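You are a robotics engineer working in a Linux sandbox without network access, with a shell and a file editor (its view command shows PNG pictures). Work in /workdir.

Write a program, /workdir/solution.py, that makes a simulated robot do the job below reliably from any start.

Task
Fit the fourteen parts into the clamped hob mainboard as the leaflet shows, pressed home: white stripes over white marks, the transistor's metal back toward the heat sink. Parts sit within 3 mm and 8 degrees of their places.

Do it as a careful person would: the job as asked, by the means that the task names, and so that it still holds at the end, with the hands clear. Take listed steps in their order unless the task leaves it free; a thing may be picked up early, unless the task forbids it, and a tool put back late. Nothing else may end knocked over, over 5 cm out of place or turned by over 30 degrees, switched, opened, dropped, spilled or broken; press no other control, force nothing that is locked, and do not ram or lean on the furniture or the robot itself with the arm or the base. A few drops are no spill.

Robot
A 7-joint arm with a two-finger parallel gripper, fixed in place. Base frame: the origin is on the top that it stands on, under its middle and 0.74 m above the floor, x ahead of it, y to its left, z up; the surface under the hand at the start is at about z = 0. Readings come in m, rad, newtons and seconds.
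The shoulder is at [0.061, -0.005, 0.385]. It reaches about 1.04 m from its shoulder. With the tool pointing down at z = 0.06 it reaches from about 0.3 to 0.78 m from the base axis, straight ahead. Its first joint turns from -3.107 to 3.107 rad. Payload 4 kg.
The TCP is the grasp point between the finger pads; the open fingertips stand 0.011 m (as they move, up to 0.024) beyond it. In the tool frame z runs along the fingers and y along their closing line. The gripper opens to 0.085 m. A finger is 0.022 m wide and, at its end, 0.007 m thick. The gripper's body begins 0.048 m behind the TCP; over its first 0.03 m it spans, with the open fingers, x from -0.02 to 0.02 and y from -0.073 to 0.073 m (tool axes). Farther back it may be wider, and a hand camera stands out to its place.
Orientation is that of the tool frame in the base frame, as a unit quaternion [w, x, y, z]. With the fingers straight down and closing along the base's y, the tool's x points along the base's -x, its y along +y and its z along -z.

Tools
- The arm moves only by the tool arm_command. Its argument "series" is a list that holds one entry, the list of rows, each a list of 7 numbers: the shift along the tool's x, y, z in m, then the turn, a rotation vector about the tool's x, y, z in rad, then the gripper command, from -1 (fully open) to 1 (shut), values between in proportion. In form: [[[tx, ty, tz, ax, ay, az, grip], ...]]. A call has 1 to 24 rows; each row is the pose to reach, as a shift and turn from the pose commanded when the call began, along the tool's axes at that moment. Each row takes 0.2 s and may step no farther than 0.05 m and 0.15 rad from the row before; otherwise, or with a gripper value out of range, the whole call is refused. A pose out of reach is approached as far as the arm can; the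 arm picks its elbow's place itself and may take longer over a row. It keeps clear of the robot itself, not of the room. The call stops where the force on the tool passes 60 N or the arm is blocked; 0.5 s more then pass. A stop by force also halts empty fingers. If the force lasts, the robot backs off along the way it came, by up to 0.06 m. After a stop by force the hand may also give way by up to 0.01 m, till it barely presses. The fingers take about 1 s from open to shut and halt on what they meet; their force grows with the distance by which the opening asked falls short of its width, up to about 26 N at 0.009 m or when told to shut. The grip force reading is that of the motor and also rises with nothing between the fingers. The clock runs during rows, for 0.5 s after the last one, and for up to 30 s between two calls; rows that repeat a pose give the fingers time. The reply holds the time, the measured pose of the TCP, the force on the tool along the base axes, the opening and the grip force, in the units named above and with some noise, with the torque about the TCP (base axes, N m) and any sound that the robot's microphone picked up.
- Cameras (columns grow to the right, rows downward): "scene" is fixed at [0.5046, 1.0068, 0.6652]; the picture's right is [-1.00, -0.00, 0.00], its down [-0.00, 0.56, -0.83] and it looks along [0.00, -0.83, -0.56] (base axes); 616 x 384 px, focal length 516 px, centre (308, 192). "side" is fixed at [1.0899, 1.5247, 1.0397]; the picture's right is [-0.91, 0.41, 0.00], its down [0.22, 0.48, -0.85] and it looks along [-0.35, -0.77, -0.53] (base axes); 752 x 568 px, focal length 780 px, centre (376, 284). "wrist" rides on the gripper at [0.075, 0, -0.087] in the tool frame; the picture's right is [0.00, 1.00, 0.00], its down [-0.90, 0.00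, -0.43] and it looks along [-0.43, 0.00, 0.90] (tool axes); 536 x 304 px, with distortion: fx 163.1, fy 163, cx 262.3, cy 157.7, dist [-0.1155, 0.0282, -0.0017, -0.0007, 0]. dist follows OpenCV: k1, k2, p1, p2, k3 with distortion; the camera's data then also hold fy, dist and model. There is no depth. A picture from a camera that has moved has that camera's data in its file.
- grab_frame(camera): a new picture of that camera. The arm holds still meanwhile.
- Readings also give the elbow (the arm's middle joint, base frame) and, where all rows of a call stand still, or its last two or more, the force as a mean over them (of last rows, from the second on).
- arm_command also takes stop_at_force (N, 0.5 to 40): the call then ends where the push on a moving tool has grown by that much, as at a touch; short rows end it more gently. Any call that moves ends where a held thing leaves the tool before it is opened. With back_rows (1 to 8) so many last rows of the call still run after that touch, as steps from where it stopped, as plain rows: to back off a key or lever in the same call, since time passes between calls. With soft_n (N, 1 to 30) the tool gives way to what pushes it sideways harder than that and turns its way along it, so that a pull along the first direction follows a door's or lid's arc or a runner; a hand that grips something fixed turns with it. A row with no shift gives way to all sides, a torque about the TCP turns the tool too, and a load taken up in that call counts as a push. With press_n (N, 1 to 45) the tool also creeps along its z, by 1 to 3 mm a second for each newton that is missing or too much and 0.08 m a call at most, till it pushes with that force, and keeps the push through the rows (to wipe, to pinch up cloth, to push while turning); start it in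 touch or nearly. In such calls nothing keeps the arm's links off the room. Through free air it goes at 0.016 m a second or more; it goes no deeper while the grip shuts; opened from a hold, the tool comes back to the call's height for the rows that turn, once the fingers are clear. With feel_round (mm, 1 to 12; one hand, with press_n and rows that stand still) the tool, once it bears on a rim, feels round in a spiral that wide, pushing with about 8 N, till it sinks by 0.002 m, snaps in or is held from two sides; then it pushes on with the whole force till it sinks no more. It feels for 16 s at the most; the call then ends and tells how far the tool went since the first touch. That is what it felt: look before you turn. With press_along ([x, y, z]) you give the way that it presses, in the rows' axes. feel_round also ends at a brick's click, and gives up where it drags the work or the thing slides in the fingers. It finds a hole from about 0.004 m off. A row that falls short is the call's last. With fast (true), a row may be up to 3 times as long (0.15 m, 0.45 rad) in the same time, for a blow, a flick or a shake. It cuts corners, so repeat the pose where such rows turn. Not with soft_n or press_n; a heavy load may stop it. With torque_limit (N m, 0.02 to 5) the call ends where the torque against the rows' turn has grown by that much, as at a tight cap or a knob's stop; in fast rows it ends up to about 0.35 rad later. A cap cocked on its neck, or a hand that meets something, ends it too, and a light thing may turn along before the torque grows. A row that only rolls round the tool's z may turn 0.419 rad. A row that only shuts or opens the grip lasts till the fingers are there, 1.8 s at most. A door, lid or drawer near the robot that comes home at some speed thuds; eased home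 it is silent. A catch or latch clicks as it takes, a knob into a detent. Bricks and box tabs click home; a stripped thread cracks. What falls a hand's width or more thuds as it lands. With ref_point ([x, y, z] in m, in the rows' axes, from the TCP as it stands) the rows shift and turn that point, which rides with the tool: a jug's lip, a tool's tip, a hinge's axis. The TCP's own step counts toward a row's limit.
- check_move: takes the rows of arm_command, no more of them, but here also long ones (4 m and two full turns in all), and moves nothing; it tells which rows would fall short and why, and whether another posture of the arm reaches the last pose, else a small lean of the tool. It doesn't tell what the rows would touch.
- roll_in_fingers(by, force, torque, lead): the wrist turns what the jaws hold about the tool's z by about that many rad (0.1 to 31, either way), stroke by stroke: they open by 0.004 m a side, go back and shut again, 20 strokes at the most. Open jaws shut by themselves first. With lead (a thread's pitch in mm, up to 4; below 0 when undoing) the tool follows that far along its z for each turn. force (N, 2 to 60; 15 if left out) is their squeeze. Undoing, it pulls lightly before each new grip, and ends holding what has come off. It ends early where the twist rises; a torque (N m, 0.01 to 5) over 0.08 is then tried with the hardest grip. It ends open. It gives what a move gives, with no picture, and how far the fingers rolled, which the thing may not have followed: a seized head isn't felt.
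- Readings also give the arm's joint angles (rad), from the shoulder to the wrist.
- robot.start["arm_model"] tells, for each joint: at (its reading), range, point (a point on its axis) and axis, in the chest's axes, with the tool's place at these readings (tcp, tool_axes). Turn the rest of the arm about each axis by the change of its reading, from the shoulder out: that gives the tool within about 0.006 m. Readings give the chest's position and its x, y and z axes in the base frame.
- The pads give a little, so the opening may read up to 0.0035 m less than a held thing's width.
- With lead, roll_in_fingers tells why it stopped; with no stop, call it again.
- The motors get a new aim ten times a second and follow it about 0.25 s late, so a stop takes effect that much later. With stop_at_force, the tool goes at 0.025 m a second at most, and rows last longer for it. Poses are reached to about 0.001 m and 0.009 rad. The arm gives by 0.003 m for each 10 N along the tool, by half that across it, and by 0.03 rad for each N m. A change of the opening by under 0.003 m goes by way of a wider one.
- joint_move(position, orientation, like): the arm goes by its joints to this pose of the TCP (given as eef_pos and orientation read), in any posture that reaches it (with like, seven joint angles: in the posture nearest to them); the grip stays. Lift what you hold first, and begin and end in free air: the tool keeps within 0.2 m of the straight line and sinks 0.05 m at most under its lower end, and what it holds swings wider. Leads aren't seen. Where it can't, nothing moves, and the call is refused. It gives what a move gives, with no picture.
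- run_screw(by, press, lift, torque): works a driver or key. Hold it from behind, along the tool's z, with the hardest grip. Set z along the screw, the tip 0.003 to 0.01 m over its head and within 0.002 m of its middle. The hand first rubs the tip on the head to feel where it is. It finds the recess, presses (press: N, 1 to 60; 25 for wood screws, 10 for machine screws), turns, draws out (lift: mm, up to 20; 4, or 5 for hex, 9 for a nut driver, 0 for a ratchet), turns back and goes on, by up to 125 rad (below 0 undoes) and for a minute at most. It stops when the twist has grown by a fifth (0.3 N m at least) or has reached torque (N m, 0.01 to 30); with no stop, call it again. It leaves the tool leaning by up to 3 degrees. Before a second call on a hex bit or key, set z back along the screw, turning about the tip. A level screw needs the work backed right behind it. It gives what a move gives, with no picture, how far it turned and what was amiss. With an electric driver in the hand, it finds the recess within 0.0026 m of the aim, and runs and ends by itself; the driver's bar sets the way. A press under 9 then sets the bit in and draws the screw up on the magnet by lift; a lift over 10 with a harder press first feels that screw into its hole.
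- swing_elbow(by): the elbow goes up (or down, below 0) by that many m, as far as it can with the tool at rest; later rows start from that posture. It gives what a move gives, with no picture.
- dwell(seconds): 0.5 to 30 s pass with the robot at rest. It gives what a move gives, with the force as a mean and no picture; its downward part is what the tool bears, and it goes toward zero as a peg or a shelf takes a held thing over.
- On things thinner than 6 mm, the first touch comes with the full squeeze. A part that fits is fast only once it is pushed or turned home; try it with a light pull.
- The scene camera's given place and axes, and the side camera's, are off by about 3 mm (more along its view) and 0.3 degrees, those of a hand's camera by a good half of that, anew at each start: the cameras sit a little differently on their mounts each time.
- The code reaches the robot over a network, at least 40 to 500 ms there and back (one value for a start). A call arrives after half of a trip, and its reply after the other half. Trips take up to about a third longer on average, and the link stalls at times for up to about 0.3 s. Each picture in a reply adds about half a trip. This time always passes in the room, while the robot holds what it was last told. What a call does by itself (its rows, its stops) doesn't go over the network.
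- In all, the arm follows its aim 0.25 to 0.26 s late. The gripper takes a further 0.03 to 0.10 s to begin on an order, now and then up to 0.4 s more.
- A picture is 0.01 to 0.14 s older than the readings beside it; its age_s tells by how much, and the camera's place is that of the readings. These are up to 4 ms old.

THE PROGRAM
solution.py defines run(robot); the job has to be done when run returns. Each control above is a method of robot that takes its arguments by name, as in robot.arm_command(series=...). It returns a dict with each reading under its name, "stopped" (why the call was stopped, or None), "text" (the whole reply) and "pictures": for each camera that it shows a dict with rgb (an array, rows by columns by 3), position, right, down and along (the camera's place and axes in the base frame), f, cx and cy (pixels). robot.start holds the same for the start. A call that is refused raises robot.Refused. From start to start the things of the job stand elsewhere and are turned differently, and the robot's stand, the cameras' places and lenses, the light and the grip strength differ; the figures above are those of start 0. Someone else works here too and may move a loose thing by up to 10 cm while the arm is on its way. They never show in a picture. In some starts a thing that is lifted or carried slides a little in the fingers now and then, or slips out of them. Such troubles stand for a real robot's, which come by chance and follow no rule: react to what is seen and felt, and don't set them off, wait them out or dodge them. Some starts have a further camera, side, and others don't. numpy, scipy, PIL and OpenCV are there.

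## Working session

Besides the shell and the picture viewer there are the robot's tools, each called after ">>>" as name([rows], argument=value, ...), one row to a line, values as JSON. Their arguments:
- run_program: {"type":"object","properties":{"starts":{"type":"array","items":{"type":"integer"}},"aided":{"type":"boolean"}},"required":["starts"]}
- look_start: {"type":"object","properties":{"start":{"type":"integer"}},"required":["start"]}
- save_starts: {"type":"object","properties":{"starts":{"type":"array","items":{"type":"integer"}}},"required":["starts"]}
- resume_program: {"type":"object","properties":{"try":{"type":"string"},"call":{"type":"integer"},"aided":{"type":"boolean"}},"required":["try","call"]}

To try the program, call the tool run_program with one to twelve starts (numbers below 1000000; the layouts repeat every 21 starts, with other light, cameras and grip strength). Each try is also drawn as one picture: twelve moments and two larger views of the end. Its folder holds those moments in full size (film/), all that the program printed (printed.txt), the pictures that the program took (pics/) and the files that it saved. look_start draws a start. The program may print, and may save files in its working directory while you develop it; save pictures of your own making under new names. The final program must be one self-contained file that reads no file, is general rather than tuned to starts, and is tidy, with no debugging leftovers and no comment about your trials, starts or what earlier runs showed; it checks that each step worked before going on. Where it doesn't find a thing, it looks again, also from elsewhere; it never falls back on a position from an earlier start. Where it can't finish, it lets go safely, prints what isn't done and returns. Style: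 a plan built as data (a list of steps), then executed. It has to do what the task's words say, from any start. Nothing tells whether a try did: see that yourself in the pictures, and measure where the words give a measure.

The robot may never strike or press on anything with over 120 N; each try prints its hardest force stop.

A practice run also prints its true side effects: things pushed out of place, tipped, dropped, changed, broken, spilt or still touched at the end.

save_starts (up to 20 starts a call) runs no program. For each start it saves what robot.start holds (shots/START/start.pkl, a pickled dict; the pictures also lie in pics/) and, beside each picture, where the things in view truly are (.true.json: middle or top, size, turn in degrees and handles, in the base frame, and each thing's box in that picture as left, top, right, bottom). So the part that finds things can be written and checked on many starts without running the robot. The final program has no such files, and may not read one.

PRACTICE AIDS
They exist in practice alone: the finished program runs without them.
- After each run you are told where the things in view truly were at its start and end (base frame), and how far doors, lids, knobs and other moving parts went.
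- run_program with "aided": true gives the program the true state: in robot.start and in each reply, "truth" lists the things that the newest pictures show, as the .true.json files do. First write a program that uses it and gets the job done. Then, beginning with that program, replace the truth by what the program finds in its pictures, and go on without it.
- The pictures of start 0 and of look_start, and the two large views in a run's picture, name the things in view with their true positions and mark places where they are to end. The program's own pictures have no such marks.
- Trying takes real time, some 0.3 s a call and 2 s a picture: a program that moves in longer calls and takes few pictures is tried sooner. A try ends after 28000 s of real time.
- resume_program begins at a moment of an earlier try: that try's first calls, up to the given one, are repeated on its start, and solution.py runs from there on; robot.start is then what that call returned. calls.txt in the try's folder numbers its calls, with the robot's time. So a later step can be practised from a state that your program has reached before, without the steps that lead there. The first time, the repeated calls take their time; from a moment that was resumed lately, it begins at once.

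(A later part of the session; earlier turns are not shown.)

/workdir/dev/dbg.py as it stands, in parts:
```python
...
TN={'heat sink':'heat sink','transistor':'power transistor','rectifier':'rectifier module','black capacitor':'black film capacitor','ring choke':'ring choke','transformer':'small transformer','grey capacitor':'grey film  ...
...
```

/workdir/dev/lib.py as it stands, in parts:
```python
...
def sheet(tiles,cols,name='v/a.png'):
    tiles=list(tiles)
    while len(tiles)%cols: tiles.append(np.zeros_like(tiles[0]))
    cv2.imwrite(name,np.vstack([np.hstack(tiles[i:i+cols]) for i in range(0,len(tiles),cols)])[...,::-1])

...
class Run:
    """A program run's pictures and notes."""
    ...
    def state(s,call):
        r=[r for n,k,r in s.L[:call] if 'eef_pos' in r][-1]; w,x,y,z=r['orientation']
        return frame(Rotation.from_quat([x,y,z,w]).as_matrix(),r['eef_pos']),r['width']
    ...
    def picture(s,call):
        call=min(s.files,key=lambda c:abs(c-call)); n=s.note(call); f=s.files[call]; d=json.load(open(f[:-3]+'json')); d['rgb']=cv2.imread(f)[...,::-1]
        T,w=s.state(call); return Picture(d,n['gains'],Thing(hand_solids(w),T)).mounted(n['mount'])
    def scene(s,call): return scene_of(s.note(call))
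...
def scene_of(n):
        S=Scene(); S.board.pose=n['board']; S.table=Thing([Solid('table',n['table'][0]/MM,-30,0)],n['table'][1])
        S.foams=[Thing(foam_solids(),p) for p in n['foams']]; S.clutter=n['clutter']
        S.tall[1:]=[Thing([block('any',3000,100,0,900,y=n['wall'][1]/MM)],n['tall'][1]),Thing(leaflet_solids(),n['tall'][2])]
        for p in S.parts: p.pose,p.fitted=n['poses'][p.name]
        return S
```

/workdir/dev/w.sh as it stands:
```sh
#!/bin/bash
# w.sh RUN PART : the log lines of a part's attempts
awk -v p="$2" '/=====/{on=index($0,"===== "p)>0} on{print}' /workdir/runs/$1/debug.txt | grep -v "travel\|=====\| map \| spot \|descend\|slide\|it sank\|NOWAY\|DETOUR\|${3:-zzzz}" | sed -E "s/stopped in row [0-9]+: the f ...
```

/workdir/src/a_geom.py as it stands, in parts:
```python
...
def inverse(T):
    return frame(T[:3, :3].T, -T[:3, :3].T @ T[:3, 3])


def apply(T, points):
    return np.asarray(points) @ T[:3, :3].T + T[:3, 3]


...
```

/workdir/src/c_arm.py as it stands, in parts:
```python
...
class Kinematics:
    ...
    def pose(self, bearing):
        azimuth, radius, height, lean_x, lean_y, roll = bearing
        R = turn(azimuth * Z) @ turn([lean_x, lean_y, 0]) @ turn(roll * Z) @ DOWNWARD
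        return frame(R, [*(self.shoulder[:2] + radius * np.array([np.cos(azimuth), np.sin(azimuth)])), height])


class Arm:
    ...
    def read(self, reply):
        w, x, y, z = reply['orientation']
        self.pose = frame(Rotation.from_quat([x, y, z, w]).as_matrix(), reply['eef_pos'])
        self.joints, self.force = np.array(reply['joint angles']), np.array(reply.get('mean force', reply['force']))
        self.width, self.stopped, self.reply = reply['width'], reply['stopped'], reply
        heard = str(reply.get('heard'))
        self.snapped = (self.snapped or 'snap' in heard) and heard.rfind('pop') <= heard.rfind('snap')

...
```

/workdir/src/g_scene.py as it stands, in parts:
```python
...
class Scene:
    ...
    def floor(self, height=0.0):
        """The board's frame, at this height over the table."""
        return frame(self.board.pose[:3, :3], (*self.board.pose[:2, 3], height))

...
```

>>> run_program(starts=[43,45,47,53,55,61,44,48,50,54,56,60], aided=true)

```text
start 43: the program ran to its end; ended at 1824 s after 733 calls; force stops 0; side effects: none; picture: runs/022_start43/film.png
truly, at the start (base frame, m): heat sink middle [0.689, -0.277, 0.019], turned -113.0 degrees; power transistor middle [0.597, -0.327, 0.022], turned 180.0 degrees; rectifier module middle [0.045, -0.224, 0.021], turned 179.0 degrees; ring choke middle [0.423, -0.259, 0.016], turned 90.0 degrees; black film capacitor middle [0.015, -0.319, 0.009], turned -71.0 degrees; control card middle [0.025, -0.273, 0.025], turned 179.0 degrees; grey film capacitor middle [0.558, -0.474, 0.01], turned 89.0 degrees; small transformer middle [0.328, -0.452, 0.014], turned 31.0 degrees; ceramic fuse middle [0.302, -0.344, 0.023], turned -111.0 degrees; yellow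 film capacitor middle [0.557, -0.198, 0.007], turned -16.0 degrees; white relay middle [0.075, -0.399, 0.008], turned -172.0 degrees; blue can capacitor middle [0.118, -0.386, 0.007], turned 24.0 degrees; purple can capacitor middle [0.359, -0.121, 0.006], turned -161.0 degrees; buzzer middle [0.14, -0.321, 0.01], turned 143.0 degrees; leaflet middle [0.28, -0.588, 0.133], turned 180.0 degrees; pink parts block middle [0.535, -0.327, 0.007], turned 180.0 degrees
truly, at the end (base frame, m): heat sink middle [0.336, -0.374, 0.033], turned 0.0 degrees; power transistor middle [0.362, -0.355, 0.028], turned 180.0 degrees; rectifier module middle [0.316, -0.356, 0.027], turned 180.0 degrees; ring choke middle [0.256, -0.374, 0.036], turned 0.0 degrees; black film capacitor middle [0.2, -0.374, 0.032], turned 180.0 degrees; control card middle [0.338, -0.326, 0.031], turned 180.0 degrees; grey film capacitor middle [0.26, -0.332, 0.032], turned 180.0 degrees; small transformer middle [0.202, -0.332, 0.028], turned 180.0 degrees; ceramic fuse middle [0.363, -0.29, 0.027], turned 0.0 degrees; yellow film capacitor middle [0.314, -0.29, 0.028], turned 180.0 degrees; white relay middle [0.276, -0.29, 0.025], turned -180.0 degrees; blue can capacitor middle [0.244, -0.29, 0.03], turned -180.0 degrees; purple can capacitor middle [0.216, -0.29, 0.028], turned -180.0 degrees; buzzer middle [0.187, -0.29, 0.024], turned 180.0 degrees; pink parts block middle [0.041, -0.223, 0.012], turned 179.0 degrees; leaflet middle [0.28, -0.588, 0.133], turned 180.0 degrees
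Not fitted: []
cpu 327 wall 2476 calls 733

start 45: the program ran to its end; ended at 1588 s after 638 calls; force stops 0; side effects: none; picture: runs/022_start45/film.png
truly, at the start (base frame, m): heat sink middle [0.476, 0.311, 0.019], turned 158.0 degrees; power transistor middle [0.759, 0.297, 0.022], turned -135.0 degrees; rectifier module middle [0.3, -0.027, 0.021], turned -120.0 degrees; ring choke middle [0.443, 0.193, 0.008], turned 85.0 degrees; black film capacitor middle [0.408, -0.339, 0.009], turned 121.0 degrees; control card middle [0.333, -0.069, 0.025], turned -120.0 degrees; grey film capacitor middle [0.736, 0.136, 0.01], turned 27.0 degrees; small transformer middle [0.559, 0.267, 0.014], turned 22.0 degrees; ceramic fuse middle [0.56, 0.057, 0.023], turned -57.0 degrees; yellow film capacitor middle [0.636, 0.37, 0.007], turned 91.0 degrees; white relay middle [0.356, -0.236, 0.008], turned -111.0 degrees; blue can capacitor middle [0.492, -0.124, 0.007], turned -49.0 degrees; purple can capacitor middle [0.514, 0.227, 0.006], turned -56.0 degrees; buzzer middle [0.469, -0.064, 0.008], turned 38.0 degrees; pink parts block middle [0.716, 0.253, 0.007], turned -135.0 degrees
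truly, at the end (base frame, m): heat sink middle [0.608, 0.079, 0.033], turned -135.0 degrees; power transistor middle [0.613, 0.111, 0.028], turned -135.0 degrees; rectifier module middle [0.581, 0.079, 0.027], turned -135.0 degrees; ring choke middle [0.552, 0.023, 0.035], turned 45.0 degrees; black film capacitor middle [0.512, -0.017, 0.031], turned -135.0 degrees; control card middle [0.576, 0.115, 0.031], turned -135.0 degrees; grey film capacitor middle [0.525, 0.055, 0.032], turned -135.0 degrees; small transformer middle [0.484, 0.014, 0.028], turned 45.0 degrees; ceramic fuse middle [0.568, 0.158, 0.027], turned -135.0 degrees; yellow film capacitor middle [0.533, 0.123, 0.028], turned 45.0 degrees; white relay middle [0.506, 0.096, 0.026], turned -135.0 degrees; blue can capacitor middle [0.484, 0.074, 0.03], turned -135.0 degrees; purple can capacitor middle [0.464, 0.054, 0.028], turned -135.0 degrees; buzzer middle [0.444, 0.034, 0.024], turned -135.0 degrees; pink parts block middle [0.297, -0.032, 0.012], turned -120.0 degrees; leaflet middle [0.754, -0.069, 0.133], turned -135.0 degrees
Not fitted: []
cpu 306 wall 2301 calls 638

start 47: the program ran to its end; ended at 3475 s after 1203 calls; force stops 0; side effects: none; picture: runs/022_start47/film.png
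truly, at the start (base frame, m): heat sink middle [0.649, 0.369, 0.019], turned 127.0 degrees; power transistor middle [0.618, 0.297, 0.022], turned -135.0 degrees; rectifier module middle [0.217, -0.104, 0.021], turned -135.0 degrees; ring choke middle [0.583, 0.134, 0.008], turned -55.0 degrees; black film capacitor middle [0.283, -0.222, 0.009], turned 117.0 degrees; control card middle [0.238, -0.153, 0.025], turned -135.0 degrees; grey film capacitor middle [0.311, 0.332, 0.01], turned -42.0 degrees; small transformer middle [0.811, 0.19, 0.014], turned 99.0 degrees; ceramic fuse middle [0.361, 0.192, 0.003], turned 17.0 degrees; yellow film capacitor middle [0.742, 0.17, 0.007], turned 143.0 degrees; white relay middle [0.314, -0.046, 0.008], turned 58.0 degrees; blue can capacitor middle [0.108, -0.245, 0.007], turned 136.0 degrees; purple can capacitor middle [0.722, 0.231, 0.006], turned -118.0 degrees; buzzer middle [0.369, -0.238, 0.01], turned -153.0 degrees; pink parts block middle [0.574, 0.253, 0.007], turned -135.0 degrees; leaflet middle [0.602, -0.057, 0.133], turned -133.0 degrees
truly, at the end (base frame, m): heat sink middle [0.467, 0.079, 0.033], turned -135.0 degrees; power transistor middle [0.472, 0.111, 0.028], turned -135.0 degrees; rectifier module middle [0.439, 0.078, 0.027], turned -135.0 degrees; ring choke middle [0.41, 0.023, 0.035], turned -135.0 degrees; black film capacitor middle [0.37, -0.017, 0.031], turned 45.0 degrees; control card middle [0.434, 0.115, 0.031], turned -135.0 degrees; grey film capacitor middle [0.383, 0.055, 0.032], turned -135.0 degrees; small transformer middle [0.342, 0.014, 0.029], turned -135.0 degrees; ceramic fuse middle [0.427, 0.158, 0.027], turned -135.0 degrees; yellow film capacitor middle [0.392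, 0.123, 0.028], turned -135.0 degrees; white relay middle [0.365, 0.096, 0.026], turned 45.0 degrees; blue can capacitor middle [0.108, -0.245, 0.007], turned 136.0 degrees; purple can capacitor middle [0.722, 0.231, 0.006], turned -118.0 degrees; buzzer middle [0.501, -0.278, 0.008], turned 35.0 degrees; leaflet middle [0.599, -0.069, 0.133], turned -134.0 degrees; pink parts block middle [0.211, -0.109, 0.012], turned -135.0 degrees
rectifier: it is not where it seemed to be; trying again
rectifier: it is not to be seen; trying again
rectifier: it is not where it seemed to be; trying again
rectifier: it is not where it seemed to be; trying again
ring choke: it slipped out of the fingers; trying again
transformer: it is not where it seemed to be; trying again
transformer: the fingers find no hold on it; trying again
transformer: the fingers find no hold on it; trying again
transformer: the fingers find no hold on it; trying again
buzzer: it slipped out of the fingers; trying again
buzzer: the fingers met something; trying again
buzzer: it slipped out of the fingers; trying again
buzzer: the fingers met something; trying again
buzzer: it is not where it seemed to be; trying again
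buzzer: the arm finds no way there; trying again
buzzer: the arm finds no way there; trying again
buzzer: the fingers met something; trying again
buzzer: the arm finds no way there; trying again
buzzer: the arm finds no way there; trying again
buzzer: the arm finds no way there; trying again
Not done: the buzzer is not fitted
purple can: it is not where it seemed to be; trying again
Traceback (most recent call last):
  File "solution.py", line 2166, in run
    try: _run(Rec(robot))
         ~~~~^^^^^^^^^^^^
  File "solution.py", line 2155, in run
    action(*arguments)
    ~~~~~~^^^^^^^^^^^^
  File "solution.py", line 2135, in fit
    self.advance(part)
    ~~~~~~~~~~~~^^^^^^
  File "solution.py", line 2108, in advance
    guess = self.inspect(part)
  File "solution.py", line 1818, in inspect
    self.search(part)
    ~~~~~~~~~~~^^^^^^
  File "solution.py", line 1809, in search
    self.scene.spot(pictures, [part], 0.22, place, (0.4, 0.4), (5, 14, 23, 32) if part.handled else (5,))
    ~~~~~~~~~~~~~~~^^^^^^^^^^^^^^^^^^^^^^^^^^^^^^^^^^^^^^^^^^^^^^^^^^^^^^^^^^^^^^^^^^^^^^^^^^^^^^^^^^^^^^
  File "solution.py", line 1248, in spot
    self.pick_out(part, pictures, sheet, layers, evidence.reshape(-1, *ground.shape), prior, least * part.plainness)
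                                                 ^^^^^^^^^^^^^^^^
AttributeError: 'float' object has no attribute 'reshape'
cpu 1415 wall 4630 calls 1203

start 53: the program ran to its end; ended at 1735 s after 714 calls; force stops 0; side effects: gb sun was pushed out of place; picture: runs/022_start53/film.png
truly, at the start (base frame, m): heat sink middle [0.208, 0.551, 0.014], turned -88.0 degrees; power transistor middle [0.306, 0.657, 0.022], turned -88.0 degrees; rectifier module middle [0.217, 0.091, 0.021], turned -98.0 degrees; ring choke middle [0.485, 0.646, 0.008], turned 49.0 degrees; black film capacitor middle [0.448, 0.309, 0.009], turned -85.0 degrees; control card middle [0.264, 0.064, 0.025], turned -98.0 degrees; grey film capacitor middle [0.459, 0.345, 0.015], turned -175.0 degrees; small transformer middle [0.185, 0.656, 0.014], turned 15.0 degrees; ceramic fuse middle [0.318, 0.325, 0.023], turned -159.0 degrees; yellow film capacitor middle [0.175, 0.469, 0.007], turned 128.0 degrees; white relay middle [0.338, 0.118, 0.008], turned 170.0 degrees; blue can capacitor middle [0.402, 0.179, 0.007], turned -160.0 degrees; purple can capacitor middle [0.203, 0.309, 0.006], turned -2.0 degrees; buzzer middle [0.291, -0.097, 0.01], turned -160.0 degrees; leaflet middle [0.597, 0.356, 0.133], turned -91.0 degrees; pink parts block middle [0.217, 0.086, 0.012], turned -98.0 degrees
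truly, at the end (base frame, m): heat sink middle [0.374, 0.386, 0.034], turned 90.0 degrees; power transistor middle [0.355, 0.412, 0.028], turned -90.0 degrees; rectifier module middle [0.355, 0.366, 0.027], turned -90.0 degrees; ring choke middle [0.374, 0.306, 0.035], turned 90.0 degrees; black film capacitor middle [0.374, 0.25, 0.031], turned -90.0 degrees; control card middle [0.326, 0.388, 0.031], turned -90.0 degrees; grey film capacitor middle [0.332, 0.31, 0.032], turned 90.0 degrees; small transformer middle [0.332, 0.252, 0.028], turned -90.0 degrees; ceramic fuse middle [0.29, 0.414, 0.027], turned -90.0 degrees; yellow film capacitor middle [0.29, 0.364, 0.028], turned 90.0 degrees; white relay middle [0.29, 0.326, 0.026], turned -90.0 degrees; blue can capacitor middle [0.29, 0.295, 0.03], turned -90.0 degrees; purple can capacitor middle [0.29, 0.266, 0.027], turned -90.0 degrees; buzzer middle [0.29, 0.237, 0.024], turned -90.0 degrees; pink parts block middle [0.216, 0.083, 0.012], turned -98.0 degrees; leaflet middle [0.597, 0.356, 0.133], turned -91.0 degrees
black capacitor: it has been moved; trying again
black capacitor: it is not where it seemed to be; trying again
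Not fitted: []
cpu 395 wall 2532 calls 714

start 55: the program ran to its end; ended at 1405 s after 596 calls; force stops 0; side effects: none; picture: runs/022_start55/film.png
truly, at the start (base frame, m): heat sink middle [0.386, 0.126, 0.019], turned 75.0 degrees; power transistor middle [0.689, 0.226, 0.022], turned -135.0 degrees; rectifier module middle [0.25, -0.108, 0.021], turned -163.0 degrees; ring choke middle [0.748, 0.251, 0.008], turned -90.0 degrees; black film capacitor middle [0.541, -0.083, 0.009], turned -153.0 degrees; control card middle [0.246, -0.161, 0.025], turned -163.0 degrees; grey film capacitor middle [0.498, 0.273, 0.01], turned -28.0 degrees; small transformer middle [0.619, -0.041, 0.014], turned 122.0 degrees; ceramic fuse middle [0.416, -0.061, 0.023], turned -119.0 degrees; yellow film capacitor middle [0.691, 0.031, 0.007], turned -138.0 degrees; white relay middle [0.359, -0.232, 0.008], turned 101.0 degrees; blue can capacitor middle [0.414, -0.196, 0.007], turned 67.0 degrees; purple can capacitor middle [0.713, 0.072, 0.006], turned -152.0 degrees; buzzer middle [0.138, -0.187, 0.008], turned 110.0 degrees; leaflet middle [0.641, -0.205, 0.133], turned -135.0 degrees; pink parts block middle [0.645, 0.183, 0.007], turned -135.0 degrees
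truly, at the end (base frame, m): heat sink middle [0.538, 0.009, 0.033], turned 45.0 degrees; power transistor middle [0.542, 0.04, 0.028], turned -135.0 degrees; rectifier module middle [0.51, 0.008, 0.027], turned -135.0 degrees; ring choke middle [0.481, -0.048, 0.035], turned 45.0 degrees; black film capacitor middle [0.441, -0.087, 0.031], turned 45.0 degrees; control card middle [0.505, 0.044, 0.031], turned -135.0 degrees; grey film capacitor middle [0.454, -0.015, 0.033], turned 45.0 degrees; small transformer middle [0.413, -0.056, 0.028], turned 45.0 degrees; ceramic fuse middle [0.497, 0.087, 0.027], turned 45.0 degrees; yellow film capacitor middle [0.463, 0.053, 0.028], turned -135.0 degrees; white relay middle [0.436, 0.026, 0.025], turned -135.0 degrees; blue can capacitor middle [0.413, 0.003, 0.03], turned -135.0 degrees; purple can capacitor middle [0.393, -0.017, 0.028], turned -135.0 degrees; buzzer middle [0.372, -0.038, 0.024], turned 45.0 degrees; pink parts block middle [0.245, -0.109, 0.012], turned -163.0 degrees; leaflet middle [0.641, -0.205, 0.133], turned -135.0 degrees
Not fitted: []
cpu 286 wall 2100 calls 596

start 61: the program ran to its end; ended at 1896 s after 847 calls; force stops 0; side effects: none; picture: runs/022_start61/film.png
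truly, at the start (base frame, m): heat sink middle [0.357, 0.758, 0.019], turned -177.0 degrees; power transistor middle [0.296, 0.688, 0.022], turned -86.0 degrees; rectifier module middle [0.23, 0.124, 0.021], turned -59.0 degrees; ring choke middle [0.165, 0.509, 0.008], turned -109.0 degrees; black film capacitor middle [0.401, 0.299, 0.009], turned 16.0 degrees; control card middle [0.284, 0.133, 0.025], turned -59.0 degrees; grey film capacitor middle [0.208, 0.647, 0.01], turned 174.0 degrees; small transformer middle [0.374, 0.502, 0.011], turned -163.0 degrees; ceramic fuse middle [0.298, 0.377, 0.023], turned -36.0 degrees; yellow film capacitor middle [0.406, 0.401, 0.007], turned -128.0 degrees; white relay middle [0.398, 0.155, 0.008], turned -95.0 degrees; blue can capacitor middle [0.428, 0.268, 0.007], turned -56.0 degrees; purple can capacitor middle [0.411, 0.579, 0.006], turned 130.0 degrees; buzzer middle [0.413, 0.047, 0.01], turned -151.0 degrees
truly, at the end (base frame, m): heat sink middle [0.324, 0.436, 0.033], turned -90.0 degrees; power transistor middle [0.305, 0.462, 0.028], turned -90.0 degrees; rectifier module middle [0.305, 0.416, 0.027], turned -90.0 degrees; ring choke middle [0.324, 0.356, 0.035], turned 90.0 degrees; black film capacitor middle [0.324, 0.3, 0.032], turned -90.0 degrees; control card middle [0.276, 0.438, 0.031], turned -90.0 degrees; grey film capacitor middle [0.282, 0.36, 0.032], turned -90.0 degrees; small transformer middle [0.282, 0.302, 0.028], turned 90.0 degrees; ceramic fuse middle [0.24, 0.463, 0.027], turned -90.0 degrees; yellow film capacitor middle [0.24, 0.414, 0.028], turned 90.0 degrees; white relay middle [0.24, 0.376, 0.025], turned 90.0 degrees; blue can capacitor middle [0.24, 0.345, 0.03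], turned -90.0 degrees; purple can capacitor middle [0.24, 0.316, 0.027], turned -90.0 degrees; buzzer middle [0.24, 0.287, 0.024], turned -90.0 degrees; pink parts block middle [0.233, 0.12, 0.012], turned -59.0 degrees; leaflet middle [0.545, 0.382, 0.133], turned -90.0 degrees
purple can: the pins do not find their holes; trying again
Not fitted: []
cpu 364 wall 2664 calls 847

start 44: the program ran to its end; ended at 1597 s after 691 calls; force stops 0; side effects: none; picture: runs/022_start44/film.png
truly, at the start (base frame, m): heat sink middle [0.495, -0.086, 0.019], turned 102.0 degrees; power transistor middle [0.447, -0.277, 0.022], turned 180.0 degrees; rectifier module middle [-0.133, -0.235, 0.021], turned -164.0 degrees; ring choke middle [0.498, -0.417, 0.008], turned 132.0 degrees; black film capacitor middle [0.016, -0.418, 0.009], turned -46.0 degrees; control card middle [-0.139, -0.288, 0.025], turned -164.0 degrees; grey film capacitor middle [0.251, -0.156, 0.01], turned 10.0 degrees; small transformer middle [0.213, -0.398, 0.014], turned 175.0 degrees; ceramic fuse middle [0.097, -0.377, 0.003], turned 19.0 degrees; yellow film capacitor middle [0.541, -0.26, 0.007], turned 91.0 degrees; white relay middle [-0.041, -0.21, 0.02], turned -170.0 degrees; blue can capacitor middle [0.147, -0.11, 0.007], turned -176.0 degrees; purple can capacitor middle [0.332, -0.427, 0.006], turned -170.0 degrees; buzzer middle [-0.083, -0.384, 0.01], turned 137.0 degrees; pink parts block middle [0.385, -0.277, 0.007], turned 180.0 degrees
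truly, at the end (base frame, m): heat sink middle [0.186, -0.324, 0.033], turned 180.0 degrees; power transistor middle [0.212, -0.305, 0.028], turned 180.0 degrees; rectifier module middle [0.166, -0.305, 0.027], turned 180.0 degrees; ring choke middle [0.106, -0.324, 0.036], turned 180.0 degrees; black film capacitor middle [0.05, -0.324, 0.031], turned 180.0 degrees; control card middle [0.188, -0.276, 0.031], turned 180.0 degrees; grey film capacitor middle [0.11, -0.282, 0.033], turned 180.0 degrees; small transformer middle [0.052, -0.282, 0.028], turned 0.0 degrees; ceramic fuse middle [0.212, -0.24, 0.027], turned 0.0 degrees; yellow film capacitor middle [0.164, -0.24, 0.028], turned 180.0 degrees; white relay middle [0.126, -0.24, 0.025], turned 180.0 degrees; blue can capacitor middle [0.094, -0.24, 0.03], turned 180.0 degrees; purple can capacitor middle [0.066, -0.24, 0.028], turned 180.0 degrees; buzzer middle [0.037, -0.24, 0.025], turned -180.0 degrees; pink parts block middle [-0.137, -0.234, 0.012], turned -165.0 degrees; leaflet middle [0.097, -0.548, 0.133], turned -180.0 degrees
Not fitted: []
cpu 303 wall 2304 calls 691

start 48: the program ran to its end; ended at 1563 s after 681 calls; force stops 0; side effects: none; picture: runs/022_start48/film.png
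truly, at the start (base frame, m): heat sink middle [0.501, -0.447, 0.019], turned 15.0 degrees; power transistor middle [0.556, -0.332, 0.022], turned 179.0 degrees; rectifier module middle [-0.049, -0.239, 0.021], turned -164.0 degrees; ring choke middle [0.359, -0.245, 0.022], turned 23.0 degrees; black film capacitor middle [-0.037, -0.508, 0.009], turned 83.0 degrees; control card middle [-0.054, -0.293, 0.025], turned -164.0 degrees; grey film capacitor middle [0.325, -0.157, 0.01], turned -161.0 degrees; small transformer middle [0.489, -0.069, 0.014], turned 108.0 degrees; ceramic fuse middle [-0.061, -0.418, 0.003], turned -36.0 degrees; yellow film capacitor middle [0.418, -0.447, 0.007], turned 52.0 degrees; white relay middle [0.18, -0.456, 0.008], turned -97.0 degrees; blue can capacitor middle [-0.22, -0.313, 0.007], turned 151.0 degrees; purple can capacitor middle [0.433, -0.161, 0.006], turned 82.0 degrees; buzzer middle [0.024, -0.434, 0.01], turned -14.0 degrees; leaflet middle [0.23, -0.588, 0.133], turned 180.0 degrees; pink parts block middle [0.494, -0.331, 0.007], turned 179.0 degrees
truly, at the end (base frame, m): heat sink middle [0.286, -0.374, 0.033], turned 180.0 degrees; power transistor middle [0.312, -0.355, 0.028], turned 180.0 degrees; rectifier module middle [0.266, -0.355, 0.027], turned 180.0 degrees; ring choke middle [0.206, -0.374, 0.035], turned 0.0 degrees; black film capacitor middle [0.15, -0.374, 0.031], turned 0.0 degrees; control card middle [0.288, -0.326, 0.031], turned 180.0 degrees; grey film capacitor middle [0.21, -0.332, 0.032], turned 0.0 degrees; small transformer middle [0.152, -0.332, 0.028], turned 0.0 degrees; ceramic fuse middle [0.313, -0.29, 0.027], turned 0.0 degrees; yellow film capacitor middle [0.264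, -0.29, 0.028], turned 180.0 degrees; white relay middle [0.226, -0.29, 0.025], turned 180.0 degrees; blue can capacitor middle [0.194, -0.29, 0.03], turned 180.0 degrees; purple can capacitor middle [0.166, -0.29, 0.027], turned 180.0 degrees; buzzer middle [0.137, -0.29, 0.024], turned 0.0 degrees; pink parts block middle [-0.054, -0.241, 0.012], turned -164.0 degrees; leaflet middle [0.23, -0.588, 0.133], turned 180.0 degrees
ring choke: the fingers met something; trying again
Not fitted: []
cpu 333 wall 2356 calls 681

start 50: the program ran to its end; ended at 1630 s after 660 calls; force stops 0; side effects: none; picture: runs/022_start50/film.png
truly, at the start (base frame, m): heat sink middle [0.6, 0.414, 0.019], turned -48.0 degrees; power transistor middle [0.722, 0.29, 0.022], turned -135.0 degrees; rectifier module middle [0.26, -0.06, 0.021], turned -133.0 degrees; ring choke middle [0.373, 0.295, 0.008], turned 91.0 degrees; black film capacitor middle [0.368, 0.191, 0.009], turned -81.0 degrees; control card middle [0.283, -0.109, 0.025], turned -133.0 degrees; grey film capacitor middle [0.873, 0.301, 0.01], turned 102.0 degrees; small transformer middle [0.819, 0.274, 0.01], turned 122.0 degrees; ceramic fuse middle [0.305, -0.284, 0.003], turned -84.0 degrees; yellow film capacitor middle [0.358, 0.132, 0.007], turned 78.0 degrees; white relay middle [0.367, -0.181, 0.008], turned -18.0 degrees; blue can capacitor middle [0.557, 0.025, 0.007], turned 81.0 degrees; purple can capacitor middle [0.494, 0.36, 0.006], turned -138.0 degrees; buzzer middle [0.298, -0.22, 0.01], turned 3.0 degrees; leaflet middle [0.699, -0.044, 0.133], turned -138.0 degrees; pink parts block middle [0.679, 0.246, 0.007], turned -135.0 degrees
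truly, at the end (base frame, m): heat sink middle [0.537, 0.079, 0.033], turned 45.0 degrees; power transistor middle [0.542, 0.111, 0.028], turned -135.0 degrees; rectifier module middle [0.51, 0.079, 0.027], turned -135.0 degrees; ring choke middle [0.481, 0.023, 0.035], turned 45.0 degrees; black film capacitor middle [0.441, -0.017, 0.031], turned -135.0 degrees; control card middle [0.505, 0.114, 0.031], turned -135.0 degrees; grey film capacitor middle [0.454, 0.055, 0.032], turned -135.0 degrees; small transformer middle [0.413, 0.014, 0.028], turned -135.0 degrees; ceramic fuse middle [0.498, 0.159, 0.027], turned -135.0 degrees; yellow film capacitor middle [0.462, 0.123, 0.028], turned 45.0 degrees; white relay middle [0.436, 0.096, 0.025], turned 45.0 degrees; blue can capacitor middle [0.413, 0.074, 0.03], turned -135.0 degrees; purple can capacitor middle [0.393, 0.054, 0.028], turned -135.0 degrees; buzzer middle [0.373, 0.033, 0.024], turned 45.0 degrees; pink parts block middle [0.256, -0.064, 0.012], turned -133.0 degrees; leaflet middle [0.699, -0.044, 0.133], turned -138.0 degrees
Not fitted: []
cpu 328 wall 2350 calls 660

start 54: the program ran to its end; ended at 2178 s after 883 calls; force stops 0; side effects: none; picture: runs/022_start54/film.png
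truly, at the start (base frame, m): heat sink middle [0.546, -0.07, 0.019], turned -129.0 degrees; power transistor middle [0.597, -0.327, 0.022], turned 180.0 degrees; rectifier module middle [-0.017, -0.287, 0.021], turned -163.0 degrees; ring choke middle [0.379, -0.451, 0.008], turned 68.0 degrees; black film capacitor middle [0.038, -0.562, 0.009], turned 23.0 degrees; control card middle [-0.021, -0.34, 0.025], turned -163.0 degrees; grey film capacitor middle [0.66, -0.388, 0.01], turned 80.0 degrees; small transformer middle [0.553, -0.452, 0.014], turned -70.0 degrees; ceramic fuse middle [0.041, -0.469, 0.003], turned -175.0 degrees; yellow film capacitor middle [0.251, -0.427, 0.007], turned 54.0 degrees; white relay middle [0.104, -0.37, 0.008], turned 113.0 degrees; blue can capacitor middle [0.33, -0.235, 0.007], turned -156.0 degrees; purple can capacitor middle [0.449, -0.176, 0.006], turned -75.0 degrees; buzzer middle [0.138, -0.469, 0.01], turned 180.0 degrees; pink parts block middle [0.535, -0.327, 0.007], turned 180.0 degrees
truly, at the end (base frame, m): heat sink middle [0.336, -0.374, 0.033], turned 180.0 degrees; power transistor middle [0.362, -0.355, 0.028], turned 180.0 degrees; rectifier module middle [0.315, -0.355, 0.027], turned 180.0 degrees; ring choke middle [0.256, -0.374, 0.035], turned 180.0 degrees; black film capacitor middle [0.199, -0.374, 0.032], turned 180.0 degrees; control card middle [0.338, -0.326, 0.031], turned 180.0 degrees; grey film capacitor middle [0.26, -0.332, 0.032], turned 180.0 degrees; small transformer middle [0.202, -0.332, 0.028], turned 0.0 degrees; ceramic fuse middle [0.362, -0.29, 0.027], turned 0.0 degrees; yellow film capacitor middle [0.314, -0.29, 0.028], turned 180.0 degrees; white relay middle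 [0.276, -0.29, 0.025], turned 0.0 degrees; blue can capacitor middle [0.244, -0.29, 0.03], turned 180.0 degrees; purple can capacitor middle [0.216, -0.29, 0.027], turned 180.0 degrees; buzzer middle [0.187, -0.29, 0.024], turned 0.0 degrees; pink parts block middle [-0.022, -0.288, 0.012], turned -163.0 degrees; leaflet middle [0.304, -0.595, 0.133], turned -179.0 degrees
heat sink: it is not where it seemed to be; trying again
heat sink: the fingers met something; trying again
heat sink: the fingers met something; trying again
heat sink: it is not where it seemed to be; trying again
blue can: the fingers did not shut on it as they should; trying again
blue can: the fingers did not shut on it as they should; trying again
Not fitted: []
cpu 574 wall 3017 calls 883

start 56: the program ran to its end; ended at 1763 s after 695 calls; force stops 0; side effects: none; picture: runs/022_start56/film.png
truly, at the start (base frame, m): heat sink middle [0.449, -0.476, 0.019], turned 58.0 degrees; power transistor middle [0.476, -0.288, 0.022], turned 176.0 degrees; rectifier module middle [-0.094, -0.213, 0.021], turned 179.0 degrees; ring choke middle [0.361, -0.122, 0.008], turned -15.0 degrees; black film capacitor middle [-0.199, -0.435, 0.009], turned -171.0 degrees; control card middle [-0.114, -0.263, 0.025], turned 179.0 degrees; grey film capacitor middle [0.604, -0.225, 0.01], turned 5.0 degrees; small transformer middle [0.173, -0.372, 0.014], turned -133.0 degrees; ceramic fuse middle [-0.137, -0.231, 0.017], turned -40.0 degrees; yellow film capacitor middle [0.277, -0.161, 0.007], turned -147.0 degrees; white relay middle [0.118, -0.389, 0.008], turned 176.0 degrees; blue can capacitor middle [0.02, -0.367, 0.007], turned 22.0 degrees; purple can capacitor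 middle [0.467, -0.132, 0.006], turned 179.0 degrees; buzzer middle [0.004, -0.338, 0.01], turned -35.0 degrees; pink parts block middle [0.414, -0.284, 0.007], turned 176.0 degrees
truly, at the end (base frame, m): heat sink middle [0.236, -0.324, 0.033], turned 0.0 degrees; power transistor middle [0.262, -0.305, 0.028], turned 180.0 degrees; rectifier module middle [0.216, -0.305, 0.027], turned 180.0 degrees; ring choke middle [0.156, -0.324, 0.036], turned 180.0 degrees; black film capacitor middle [0.1, -0.324, 0.032], turned 0.0 degrees; control card middle [0.238, -0.276, 0.031], turned 180.0 degrees; grey film capacitor middle [0.159, -0.282, 0.033], turned 0.0 degrees; small transformer middle [0.102, -0.282, 0.028], turned 180.0 degrees; ceramic fuse middle [0.263, -0.24, 0.027], turned 0.0 degrees; yellow film capacitor middle [0.214, -0.24, 0.029], turned 180.0 degrees; white relay middle [0.176, -0.24, 0.026], turned -180.0 degrees; blue can capacitor middle [0.144, -0.24, 0.03], turned 180.0 degrees; purple can capacitor middle [0.116, -0.24, 0.028], turned 180.0 degrees; buzzer middle [0.087, -0.24, 0.024], turned 0.0 degrees; pink parts block middle [0.414, -0.284, 0.007], turned 176.0 degrees; pink parts block middle [-0.099, -0.214, 0.012], turned 179.0 degrees
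ring choke: it is not where it seemed to be; trying again
Not fitted: []
cpu 374 wall 2509 calls 695

start 60: the program ran to its end; ended at 2022 s after 734 calls; force stops 0; side effects: none; picture: runs/022_start60/film.png
truly, at the start (base frame, m): heat sink middle [0.653, -0.304, 0.019], turned -163.0 degrees; power transistor middle [0.585, -0.186, 0.022], turned -154.0 degrees; rectifier module middle [0.047, -0.215, 0.021], turned -178.0 degrees; ring choke middle [0.444, -0.141, 0.008], turned -147.0 degrees; black film capacitor middle [-0.168, -0.214, 0.009], turned 129.0 degrees; control card middle [0.029, -0.265, 0.025], turned -178.0 degrees; grey film capacitor middle [0.637, -0.149, 0.01], turned -86.0 degrees; small transformer middle [0.535, -0.469, 0.014], turned 142.0 degrees; ceramic fuse middle [0.262, -0.397, 0.003], turned -76.0 degrees; yellow film capacitor middle [0.387, -0.403, 0.007], turned 79.0 degrees; white relay middle [0.046, -0.413, 0.008], turned -134.0 degrees; blue can capacitor middle [-0.041, -0.419, 0.007], turned -154.0 degrees; purple can capacitor middle [0.518, -0.381, 0.006], turned -51.0 degrees; buzzer middle [-0.063, -0.373, 0.01], turned 19.0 degrees; leaflet middle [0.287, -0.541, 0.133], turned -179.0 degrees; pink parts block middle [0.529, -0.213, 0.007], turned -154.0 degrees
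truly, at the end (base frame, m): heat sink middle [0.336, -0.324, 0.034], turned 0.0 degrees; power transistor middle [0.362, -0.305, 0.028], turned 180.0 degrees; rectifier module middle [0.316, -0.305, 0.027], turned 180.0 degrees; ring choke middle [0.256, -0.324, 0.036], turned 180.0 degrees; black film capacitor middle [0.2, -0.324, 0.031], turned 0.0 degrees; control card middle [0.338, -0.276, 0.031], turned 180.0 degrees; grey film capacitor middle [0.26, -0.282, 0.032], turned 0.0 degrees; small transformer middle [0.202, -0.282, 0.029], turned 0.0 degrees; ceramic fuse middle [0.364, -0.24, 0.027], turned 0.0 degrees; yellow film capacitor middle [0.314, -0.24, 0.028], turned 180.0 degrees; white relay middle [0.275, -0.24, 0.026], turned 0.0 degrees; blue can capacitor middle [0.244, -0.24, 0.03], turned 180.0 degrees; purple can capacitor middle [0.216, -0.24, 0.028], turned 180.0 degrees; buzzer middle [0.187, -0.24, 0.025], turned 180.0 degrees; pink parts block middle [0.042, -0.214, 0.012], turned -178.0 degrees; leaflet middle [0.287, -0.541, 0.133], turned -179.0 degrees
Not fitted: []
cpu 374 wall 2655 calls 734
```

```bash
cd /workdir; cat > dev/home.py <<'EOF'
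# home.py RUN.. : seat errors from the last truth in the logs
exec(open('/workdir/dev/lib.py').read())
for d in [d for a in sys.argv[1:] for d in sorted(glob.glob(f'/workdir/runs/{a}*'))]:
    R=Run(d.split('/')[-1]); S=scene_of(R.N[-1]); T={}
    for n,k,r in R.L:
        for t in r.get('truth',[]): T[t['name']]=t
    print(d.split('/')[-1],sorted(set(T)-set(TN.values())))
EOF
dev/w.sh 022_start53 "black capacitor" "NO VIEW\|inhand\|pressed" | head -30 | cut -c1-170; grep -n "STOP\|HEARD\|SHORT\|SURVEY\|DETOUR" runs/022_start53/debug.txt | cut -c1-150; python3 dev/home.py 022_start53
```

```text
#216 inspect 3 (0.29,0.49,0.003,False,at [19.8,119.7,8.5] up [0,1,0] yaw -174,ERR [1.1,1.1,-0.5] dyaw 179 tilt 89/90)
#222 inspect 5 (0.33,0.48,0.007,False,at [20,119.9,8.5] up [0,1,0] yaw -175,ERR [1.3,0.9,-0.5] dyaw 178 tilt 89/90)
#222 move set_down 8.4 3.0 0.036 0.004 [[1,0,0],[0,-1,0]] at [255,135,8.5] up [0,1,0] yaw 120
#225 hover 0.481 0.043 0.044
#230 shut 0.036 0.036 [ 0.743 0.344 -0.078] [ 0.28 -0.19 0.15]
#234 down [0.259 0.016 0.1 ] [-0.9 0.5 0.3] touch
#245 inspect 3 (0.41,0.49,0.019,False,at [253.7,135.8,8.5] up [0,1,0] yaw 119,ERR [1.1,0,-0.5] dyaw 179 tilt 89/90)
#245 move plug_in 9.5 3.2 0.036 0.004 [[-1,0,0],[0,-0.6,-0.8]] at [80,42,34] up [0,0,1] yaw 0
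#248 hover -0.805 0.043 0.044
#248 !! it has been moved
#256 inspect 3 (0,-0.79,0.351,False,at [311.4,160.4,8.5] up [0,1,0] yaw -133,ERR [53.9,32.4,-0.5] dyaw -73 tilt 89/90)
#256 !! it is not where it seemed to be
#271 inspect 3 (0.43,0.48,0.021,False,at [349.1,107.3,8.5] up [0,1,0] yaw 119,ERR [1.3,-0.3,-0.5] dyaw 178 tilt 89/90)
#271 move plug_in 8.6 3.5 0.036 0.004 [[1,0,0],[0,-0.7,-0.7]] at [80,42,34] up [0,0,1] yaw 180
#276 hover None 0.043 0.044
#280 shut 0.036 0.036 [ 0.398 -0.061 -0.369] [-0.04 0.09 0.06]
#287 touch [-0. 0.2 7.8] True
#289 firm [-0.4 0.1 0.6] 
39:#41 SURVEY 86.8 14 [] 48
215:#289 STOP stopped in row 3: it sank and bears again, or is held from two sides; the commanded pose is now the measured one [0.7, -0.8, 1.0]
251:#340 STOP stopped in row 3: it sank and bears again, or is held from two sides; the commanded pose is now the measured one [-0.2, 0.3, 1.4]
290:#398 STOP stopped in row 3: it sank and bears again, or is held from two sides; the commanded pose is now the measured one [0.3, 0.2, 0.9]
354:#488 STOP stopped in row 3: it sank and bears again, or is held from two sides; the commanded pose is now the measured one [0.6, -1.4, 0.2]
022_start53 ['leaflet', 'pink parts block', 'planet gear', 'ring gear', 'sun gear shaft']
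```

View /workdir/runs/022_start53/film.png

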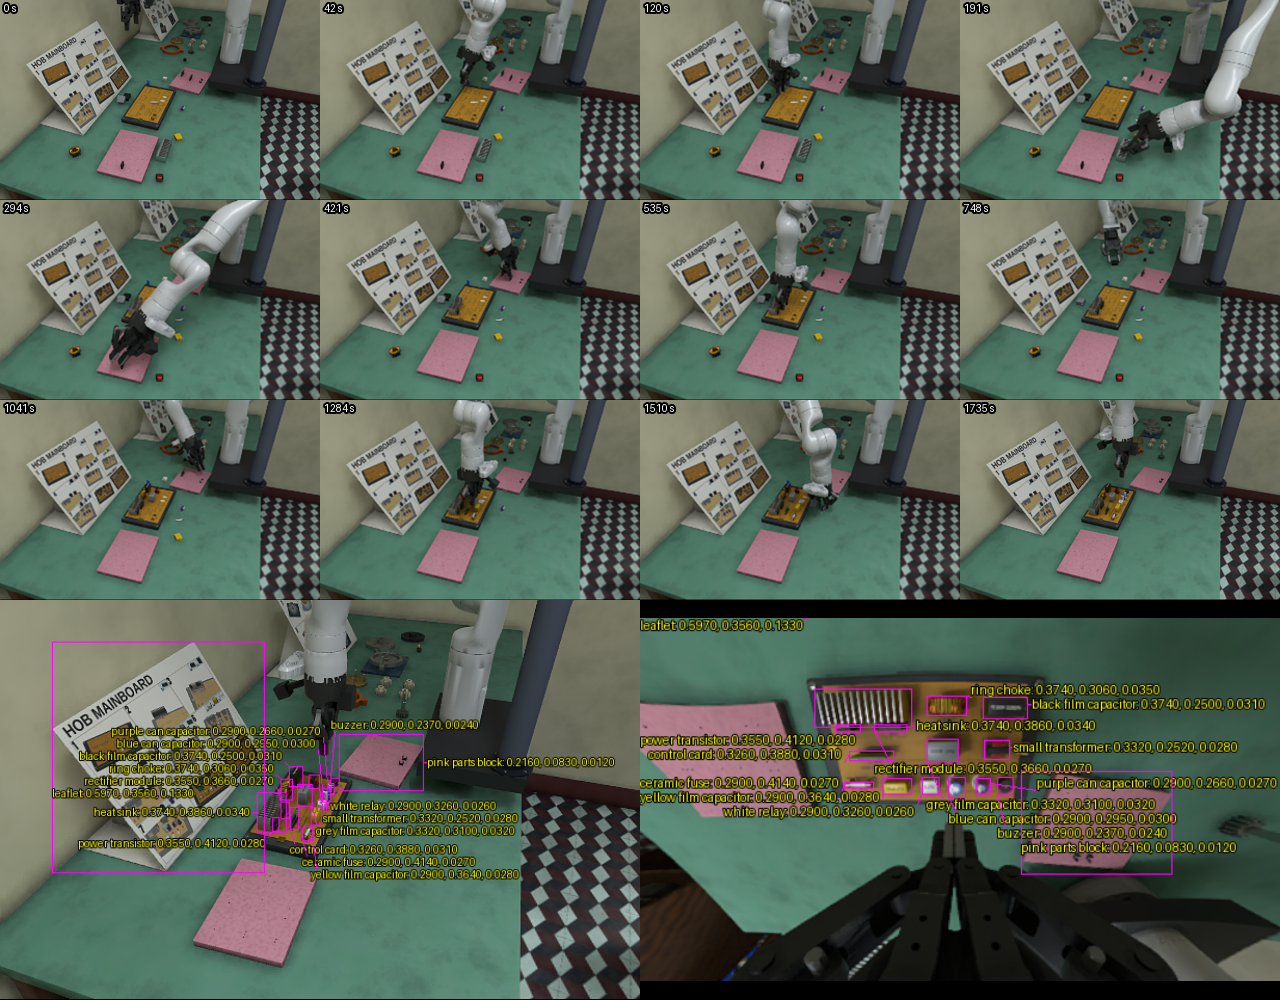

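```bash
cd /workdir && cat > /tmp/tr.py <<'EOF'
exec(open('/workdir/dev/lib.py').read())
R=Run(sys.argv[1]); S=scene_of(R.N[0]); last=None; B=inverse(S.floor())
for i,(n,k,r) in enumerate(R.L):
    for t in r.get('truth',[]):
        if sys.argv[2] in t['name']:
            key=(tuple(t['centre']),t['tilt'])
            if key!=last: print(i,'seen before',globals().get('seen'),apply(B,t['centre']).round(3),t['tilt'],t['size'],t.get('foot_top_z'))
            last=key; seen=i
EOF
python3 /tmp/tr.py 022_start53 "sun gear"; grep -n "move \|nudge" runs/022_start53/debug.txt | cut -c1-170 | sed 's/\.0\([],]\)/\1/g; s/, /,/g'
```

```text
7 seen before None [ 0.541 -0.049  0.04 ] 0 [0.034, 0.034, 0.08] [0.0, 0.08]
528 seen before 527 [ 0.541 -0.047  0.04 ] 0 [0.034, 0.034, 0.08] [0.0, 0.08]
531 seen before 530 [ 0.479 -0.08   0.052] 49 [0.034, 0.034, 0.08] [0.01, 0.095]
532 seen before 531 [ 0.482 -0.083  0.036] 57 [0.034, 0.034, 0.08] [-0.004, 0.075]
535 seen before 534 [ 0.497 -0.116  0.04 ] 0 [0.034, 0.034, 0.08] [0.0, 0.08]
46:#48 move fuse set_down 10.7 4.1 0.0063 0.004 [[0,-1,0],[0,0,-1]] at [-45,-135,3.2] up [0,0,1] yaw 120
62:#69 move heat sink plug_in 8.5 3.8 0.08 0.004 [[-1,-0,-0],[0,-0.6,-0.8]] at [-56,42,36] up [0,0,1] yaw 180
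85:#103 move transistor plug_in 12.0 3.5 0.016 0.004 [[1,0,0],[0,0,-1]] at [-82,23,30.5] up [0,0,1] yaw 0
121:#160 move rectifier set_down 1.7 1.6 0.03 0.008 [[1,0,0],[0,-0.3,-1]] at [-215.7,-98.7,13.7] up [0,-0.53,0.85] yaw 2
142:#187 move rectifier plug_in 11.1 2.8 0.03 0.004 [[-1,-0,-0],[0,0.1,-1]] at [-36,23,30] up [0,0,1] yaw 0
165:#222 move black capacitor set_down 8.4 3.0 0.036000000000000004 0.004 [[1,0,0],[0,-1,-0]] at [255,135,8.5] up [0,1,0] yaw 120
183:#245 move black capacitor plug_in 9.5 3.2 0.036000000000000004 0.004 [[-1,-0,-0],[0,-0.6,-0.8]] at [80,42,34] up [0,0,1] yaw 0
203:#271 move black capacitor plug_in 8.6 3.5 0.036000000000000004 0.004 [[1,0,0],[0,-0.7,-0.7]] at [80,42,34] up [0,0,1] yaw 180
222:#302 move ring choke set_down 5.9 3.7 0.042 0.004 [[0,0,1],[-0.3,1,0]] at [-225,-195,8] up [0,-1,0] yaw -59
239:#323 move ring choke plug_in 8.9 2.8 0.033 0.004 [[1,0,0],[0,0.6,-0.8]] at [24,42,38] up [0,0,1] yaw 0
258:#349 move transformer plug_in 12.5 4.2 0.019 0.004 [[0,1,0],[0,0,-1]] at [78,0,30.5] up [0,0,1] yaw 0
277:#380 move grey capacitor plug_in 9.3 2.9 0.032 0.004 [[1,0,0],[0,-0.7,-0.7]] at [20,0,35] up [0,0,1] yaw 0
301:#410 move control card plug_in 11.3 4.0 0.04 0.004 [[1,0,0],[0,-0.5,-0.9]] at [-58,-6,34] up [0,0,1] yaw 0
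321:#438 move relay plug_in 8.6 3.0 0.019 0.004 [[-1,-0,-0],[0,-0.6,-0.8]] at [4,-42,28] up [0,0,1] yaw 180
341:#467 move yellow capacitor plug_in 8.7 2.8 0.027 0.004 [[1,0,0],[0,-0.7,-0.7]] at [-34,-42,31] up [0,0,1] yaw 180
361:#500 move fuse clip_in 12.6 4.1 0.0063 0.004 [[0,-1,0],[0,0,-1]] at [-82,-42,33.3] up [0,0,1] yaw 180
386:#541 move buzzer set_down 5.7 2.3 0.016 0.004 [[0.5,-0.9,-0],[-0.7,-0.4,-0.6]] at [225,105,7.9] up [0.87,0.5,0] yaw 90
402:#564 move buzzer plug_in 7.6 1.2 0.016 0.004 [[-0,1,0],[-0.6,-0,-0.8]] at [93,-42,27] up [0,0,1] yaw 180
431:#608 move purple can set_down 8.0 3.5 0.012240489686905052 0.004 [[1,-0.2,-0],[-0.2,-0.9,0.3]] at [-45,-135,5.9] up [0.19,0.98,0] yaw -10
446:#629 move purple can plug_in 7.8 1.4 0.012240489686905052 0.004 [[-1,-0.1,0],[0.1,-0.6,-0.8]] at [64,-42,30.6] up [0,0,1] yaw 0
476:#676 move blue can plug_in 7.2 1.6 0.015201898482124016 0.004 [[1,0.1,-0],[-0,0.6,-0.8]] at [36,-42,32.6] up [0,0,1] yaw 0
```

```bash
cd /workdir && sed -n 374,388p runs/022_start53/debug.txt | cut -c1-200; cat > /tmp/t2.py <<'EOF'
exec(open('/workdir/dev/lib.py').read())
R=Run('022_start53'); S=R.scene(527); B=inverse(S.floor())
for i in range(522,534):
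    n,k,r=R.L[i]
    if 'eef_pos' in r:
        T,w=R.state(i+1); print(i,n,len(k.get('series',[[]])[0]),(B@T)[:3,3].round(3),'z',(B@T)[:3,2].round(2),'x',(B@T)[:3,0].round(2),r['force'],r['stopped'])
    else: print(i,n)
print([(apply(B,b[0][:3,3]).round(3).tolist(),(2*b[1]).round(3).tolist()) for b in S.clutter if np.linalg.norm(apply(B,b[0][:3,3])[:2]-(0.52,-0.06))<0.1])
n=R.N[0]; print({k:(apply(B,t['centre']).round(3).tolist(),t['size']) for k,t in R.N[-1]['truth'].items() if 'gear' in k or 'buzz' in k}, apply(B,n['truth']['buzzer']['centre']))
print(S.table.solids[0].outline.round(2).tolist())
sheet([np.clip(255*(R.picture(m[0]).rgb/200).clip(0)**0.75,0,255).astype(np.uint8) for m in n['pics'] if apply(B,R.picture(m[0]).pose[:3,3])[0]>0.2][:6],2)
EOF
python3 /tmp/t2.py
```

```text
#519   descend 18.199999999999992 [-0.2 -0.2 18. ] 0.002 True
#520   descend 13.011300509983315 [ 0.  -0.2 11.8] 0.004 True
#521 top touch [0.3 0.3 5.4] True 0
#522 top press 10 [0.7 1.  1.6] [-0.33 -1.07  7.58] True
#523 ===== buzzer 1294.4
#523 travel 0 22 [ 0.81  0.92 -0.39  1.76  0.59  0.58  1.57] [-0.56  0.87 -0.46  2.32  1.56  0.35  2.22]
#527 travel 0 23 [-0.21  0.83  0.03  2.32  1.36 -0.02  2.4 ] [-1.21  0.93 -0.44  2.16  0.67  0.45  2.2 ]
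#531 travel 0 23 [-1.15  0.86 -0.32  2.18  0.41  0.38  2.49] [-0.13  0.99  0.    2.1   0.49  0.63  0.04]
#535 inspect buzzer 3 (0.33, 0.37, 0.001, False, 'at [428.3, -39.3, 13.0] up [0.0, 0.0, 1.0] yaw -158', 'ERR [0.9, -0.7, 0.0] dyaw -88 tilt 0/0')
#535 travel 0 35 [ 0.13  1.08  0.36  2.07 -0.05  0.6   0.58] [-0.72  0.99  0.    2.33 -1.51  0.56  0.33]
#538 travel 0 37 [-0.5   1.01  0.3   2.34 -1.54  0.81  0.35] [0.38 1.06 0.39 2.34 0.11 0.25 0.58]
#541 inspect buzzer 5 (0.27, 0.38, 0.001, False, 'at [427.1, -39.8, 13.0] up [0.0, 0.0, 1.0] yaw 93', 'ERR [0.3, 0.5, 0.0] dyaw 163 tilt 0/0')
#541 move buzzer set_down 5.7 2.3 0.016 0.004 [[0.5, -0.9, -0.0], [-0.7, -0.4, -0.6]] at [225.0, 105.0, 7.9] up [0.87, 0.5, 0.0] yaw 90
#541 travel 0 9 [0.37 1.05 0.39 2.35 0.14 0.25 0.56] [0.1  1.14 0.   1.79 0.42 1.06 0.11]
#544 hover 0.2791537 0.0241 0.024
522 arm_command 3 [-0.081 -0.043  0.07 ] z [ 0.  0. -1.] x [-0. -1. -0.] [0.2, -0.5, 0.2] None
523 arm_command 22 [0.4   0.028 0.046] z [ 0. -0. -1.] x [ 0.38 -0.92  0.  ] [0.3, -0.2, -0.8] None
524 arm_command 2 [0.4   0.028 0.046] z [ 0.  0. -1.] x [ 0.38 -0.92  0.  ] [-0.1, -0.8, 0.3] None
525 arm_command 1 [0.4   0.028 0.046] z [ 0.  0. -1.] x [ 0.38 -0.92  0.  ] [0.2, -0.4, 0.1] None
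526 grab_frame
527 arm_command 22 [ 0.535 -0.079  0.087] z [-0.24 -0.1  -0.97] x [-0.89 -0.37  0.26] [-0.3, 0.5, 0.1] None
528 arm_command 5 [ 0.536 -0.078  0.058] z [-0.23 -0.06 -0.97] x [-0.89 -0.39  0.24] [-1.4, 1.9, 41.0] None
529 arm_command 1 [ 0.536 -0.078  0.058] z [-0.23 -0.07 -0.97] x [-0.89 -0.39  0.24] [-2.2, 1.8, 41.1] None
530 grab_frame
531 arm_command 22 [ 0.445 -0.067  0.052] z [ 0.21 -0.54 -0.81] x [-0.32  0.75 -0.58] [0.3, 0.6, -0.8] None
532 arm_command 4 [ 0.445 -0.067  0.031] z [ 0.21 -0.55 -0.81] x [-0.32  0.75 -0.59] [1.5, 1.4, 2.9] None
533 arm_command 1 [ 0.445 -0.067  0.031] z [ 0.21 -0.55 -0.81] x [-0.32  0.75 -0.59] [1.4, 0.7, 2.6] None
[([0.595, -0.025, 0.045], [0.01, 0.01, 0.09]), ([0.605, -0.015, 0.045], [0.03, 0.01, 0.09]), ([0.54, -0.005, 0.045], [0.04, 0.01, 0.09]), ([0.545, 0.005, 0.045], [0.07, 0.01, 0.09]), ([0.535, 0.015, 0.045], [0.09, 0.01, 0.09]), ([0.54, 0.025, 0.045], [0.1, 0.01, 0.09]), ([0.505, 0.035, 0.045], [0.05, 0.01, 0.09])]
{'ring gear': ([0.535, 0.066, 0.008], [0.144, 0.108, 0.016]), 'sun gear shaft': ([0.497, -0.116, 0.04], [0.034, 0.034, 0.08]), 'planet gear': ([0.619, -0.099, 0.012], [0.034, 0.034, 0.024]), 'buzzer': ([0.094, -0.042, 0.024], [0.016, 0.016, 0.02])} [ 0.4276 -0.0402  0.01  ]
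[[0.76, -0.42], [0.75, 0.15], [0.63, 0.36], [-0.48, 0.36], [-0.48, -0.22], [-0.28, -0.43], [0.1, -0.44]]
```

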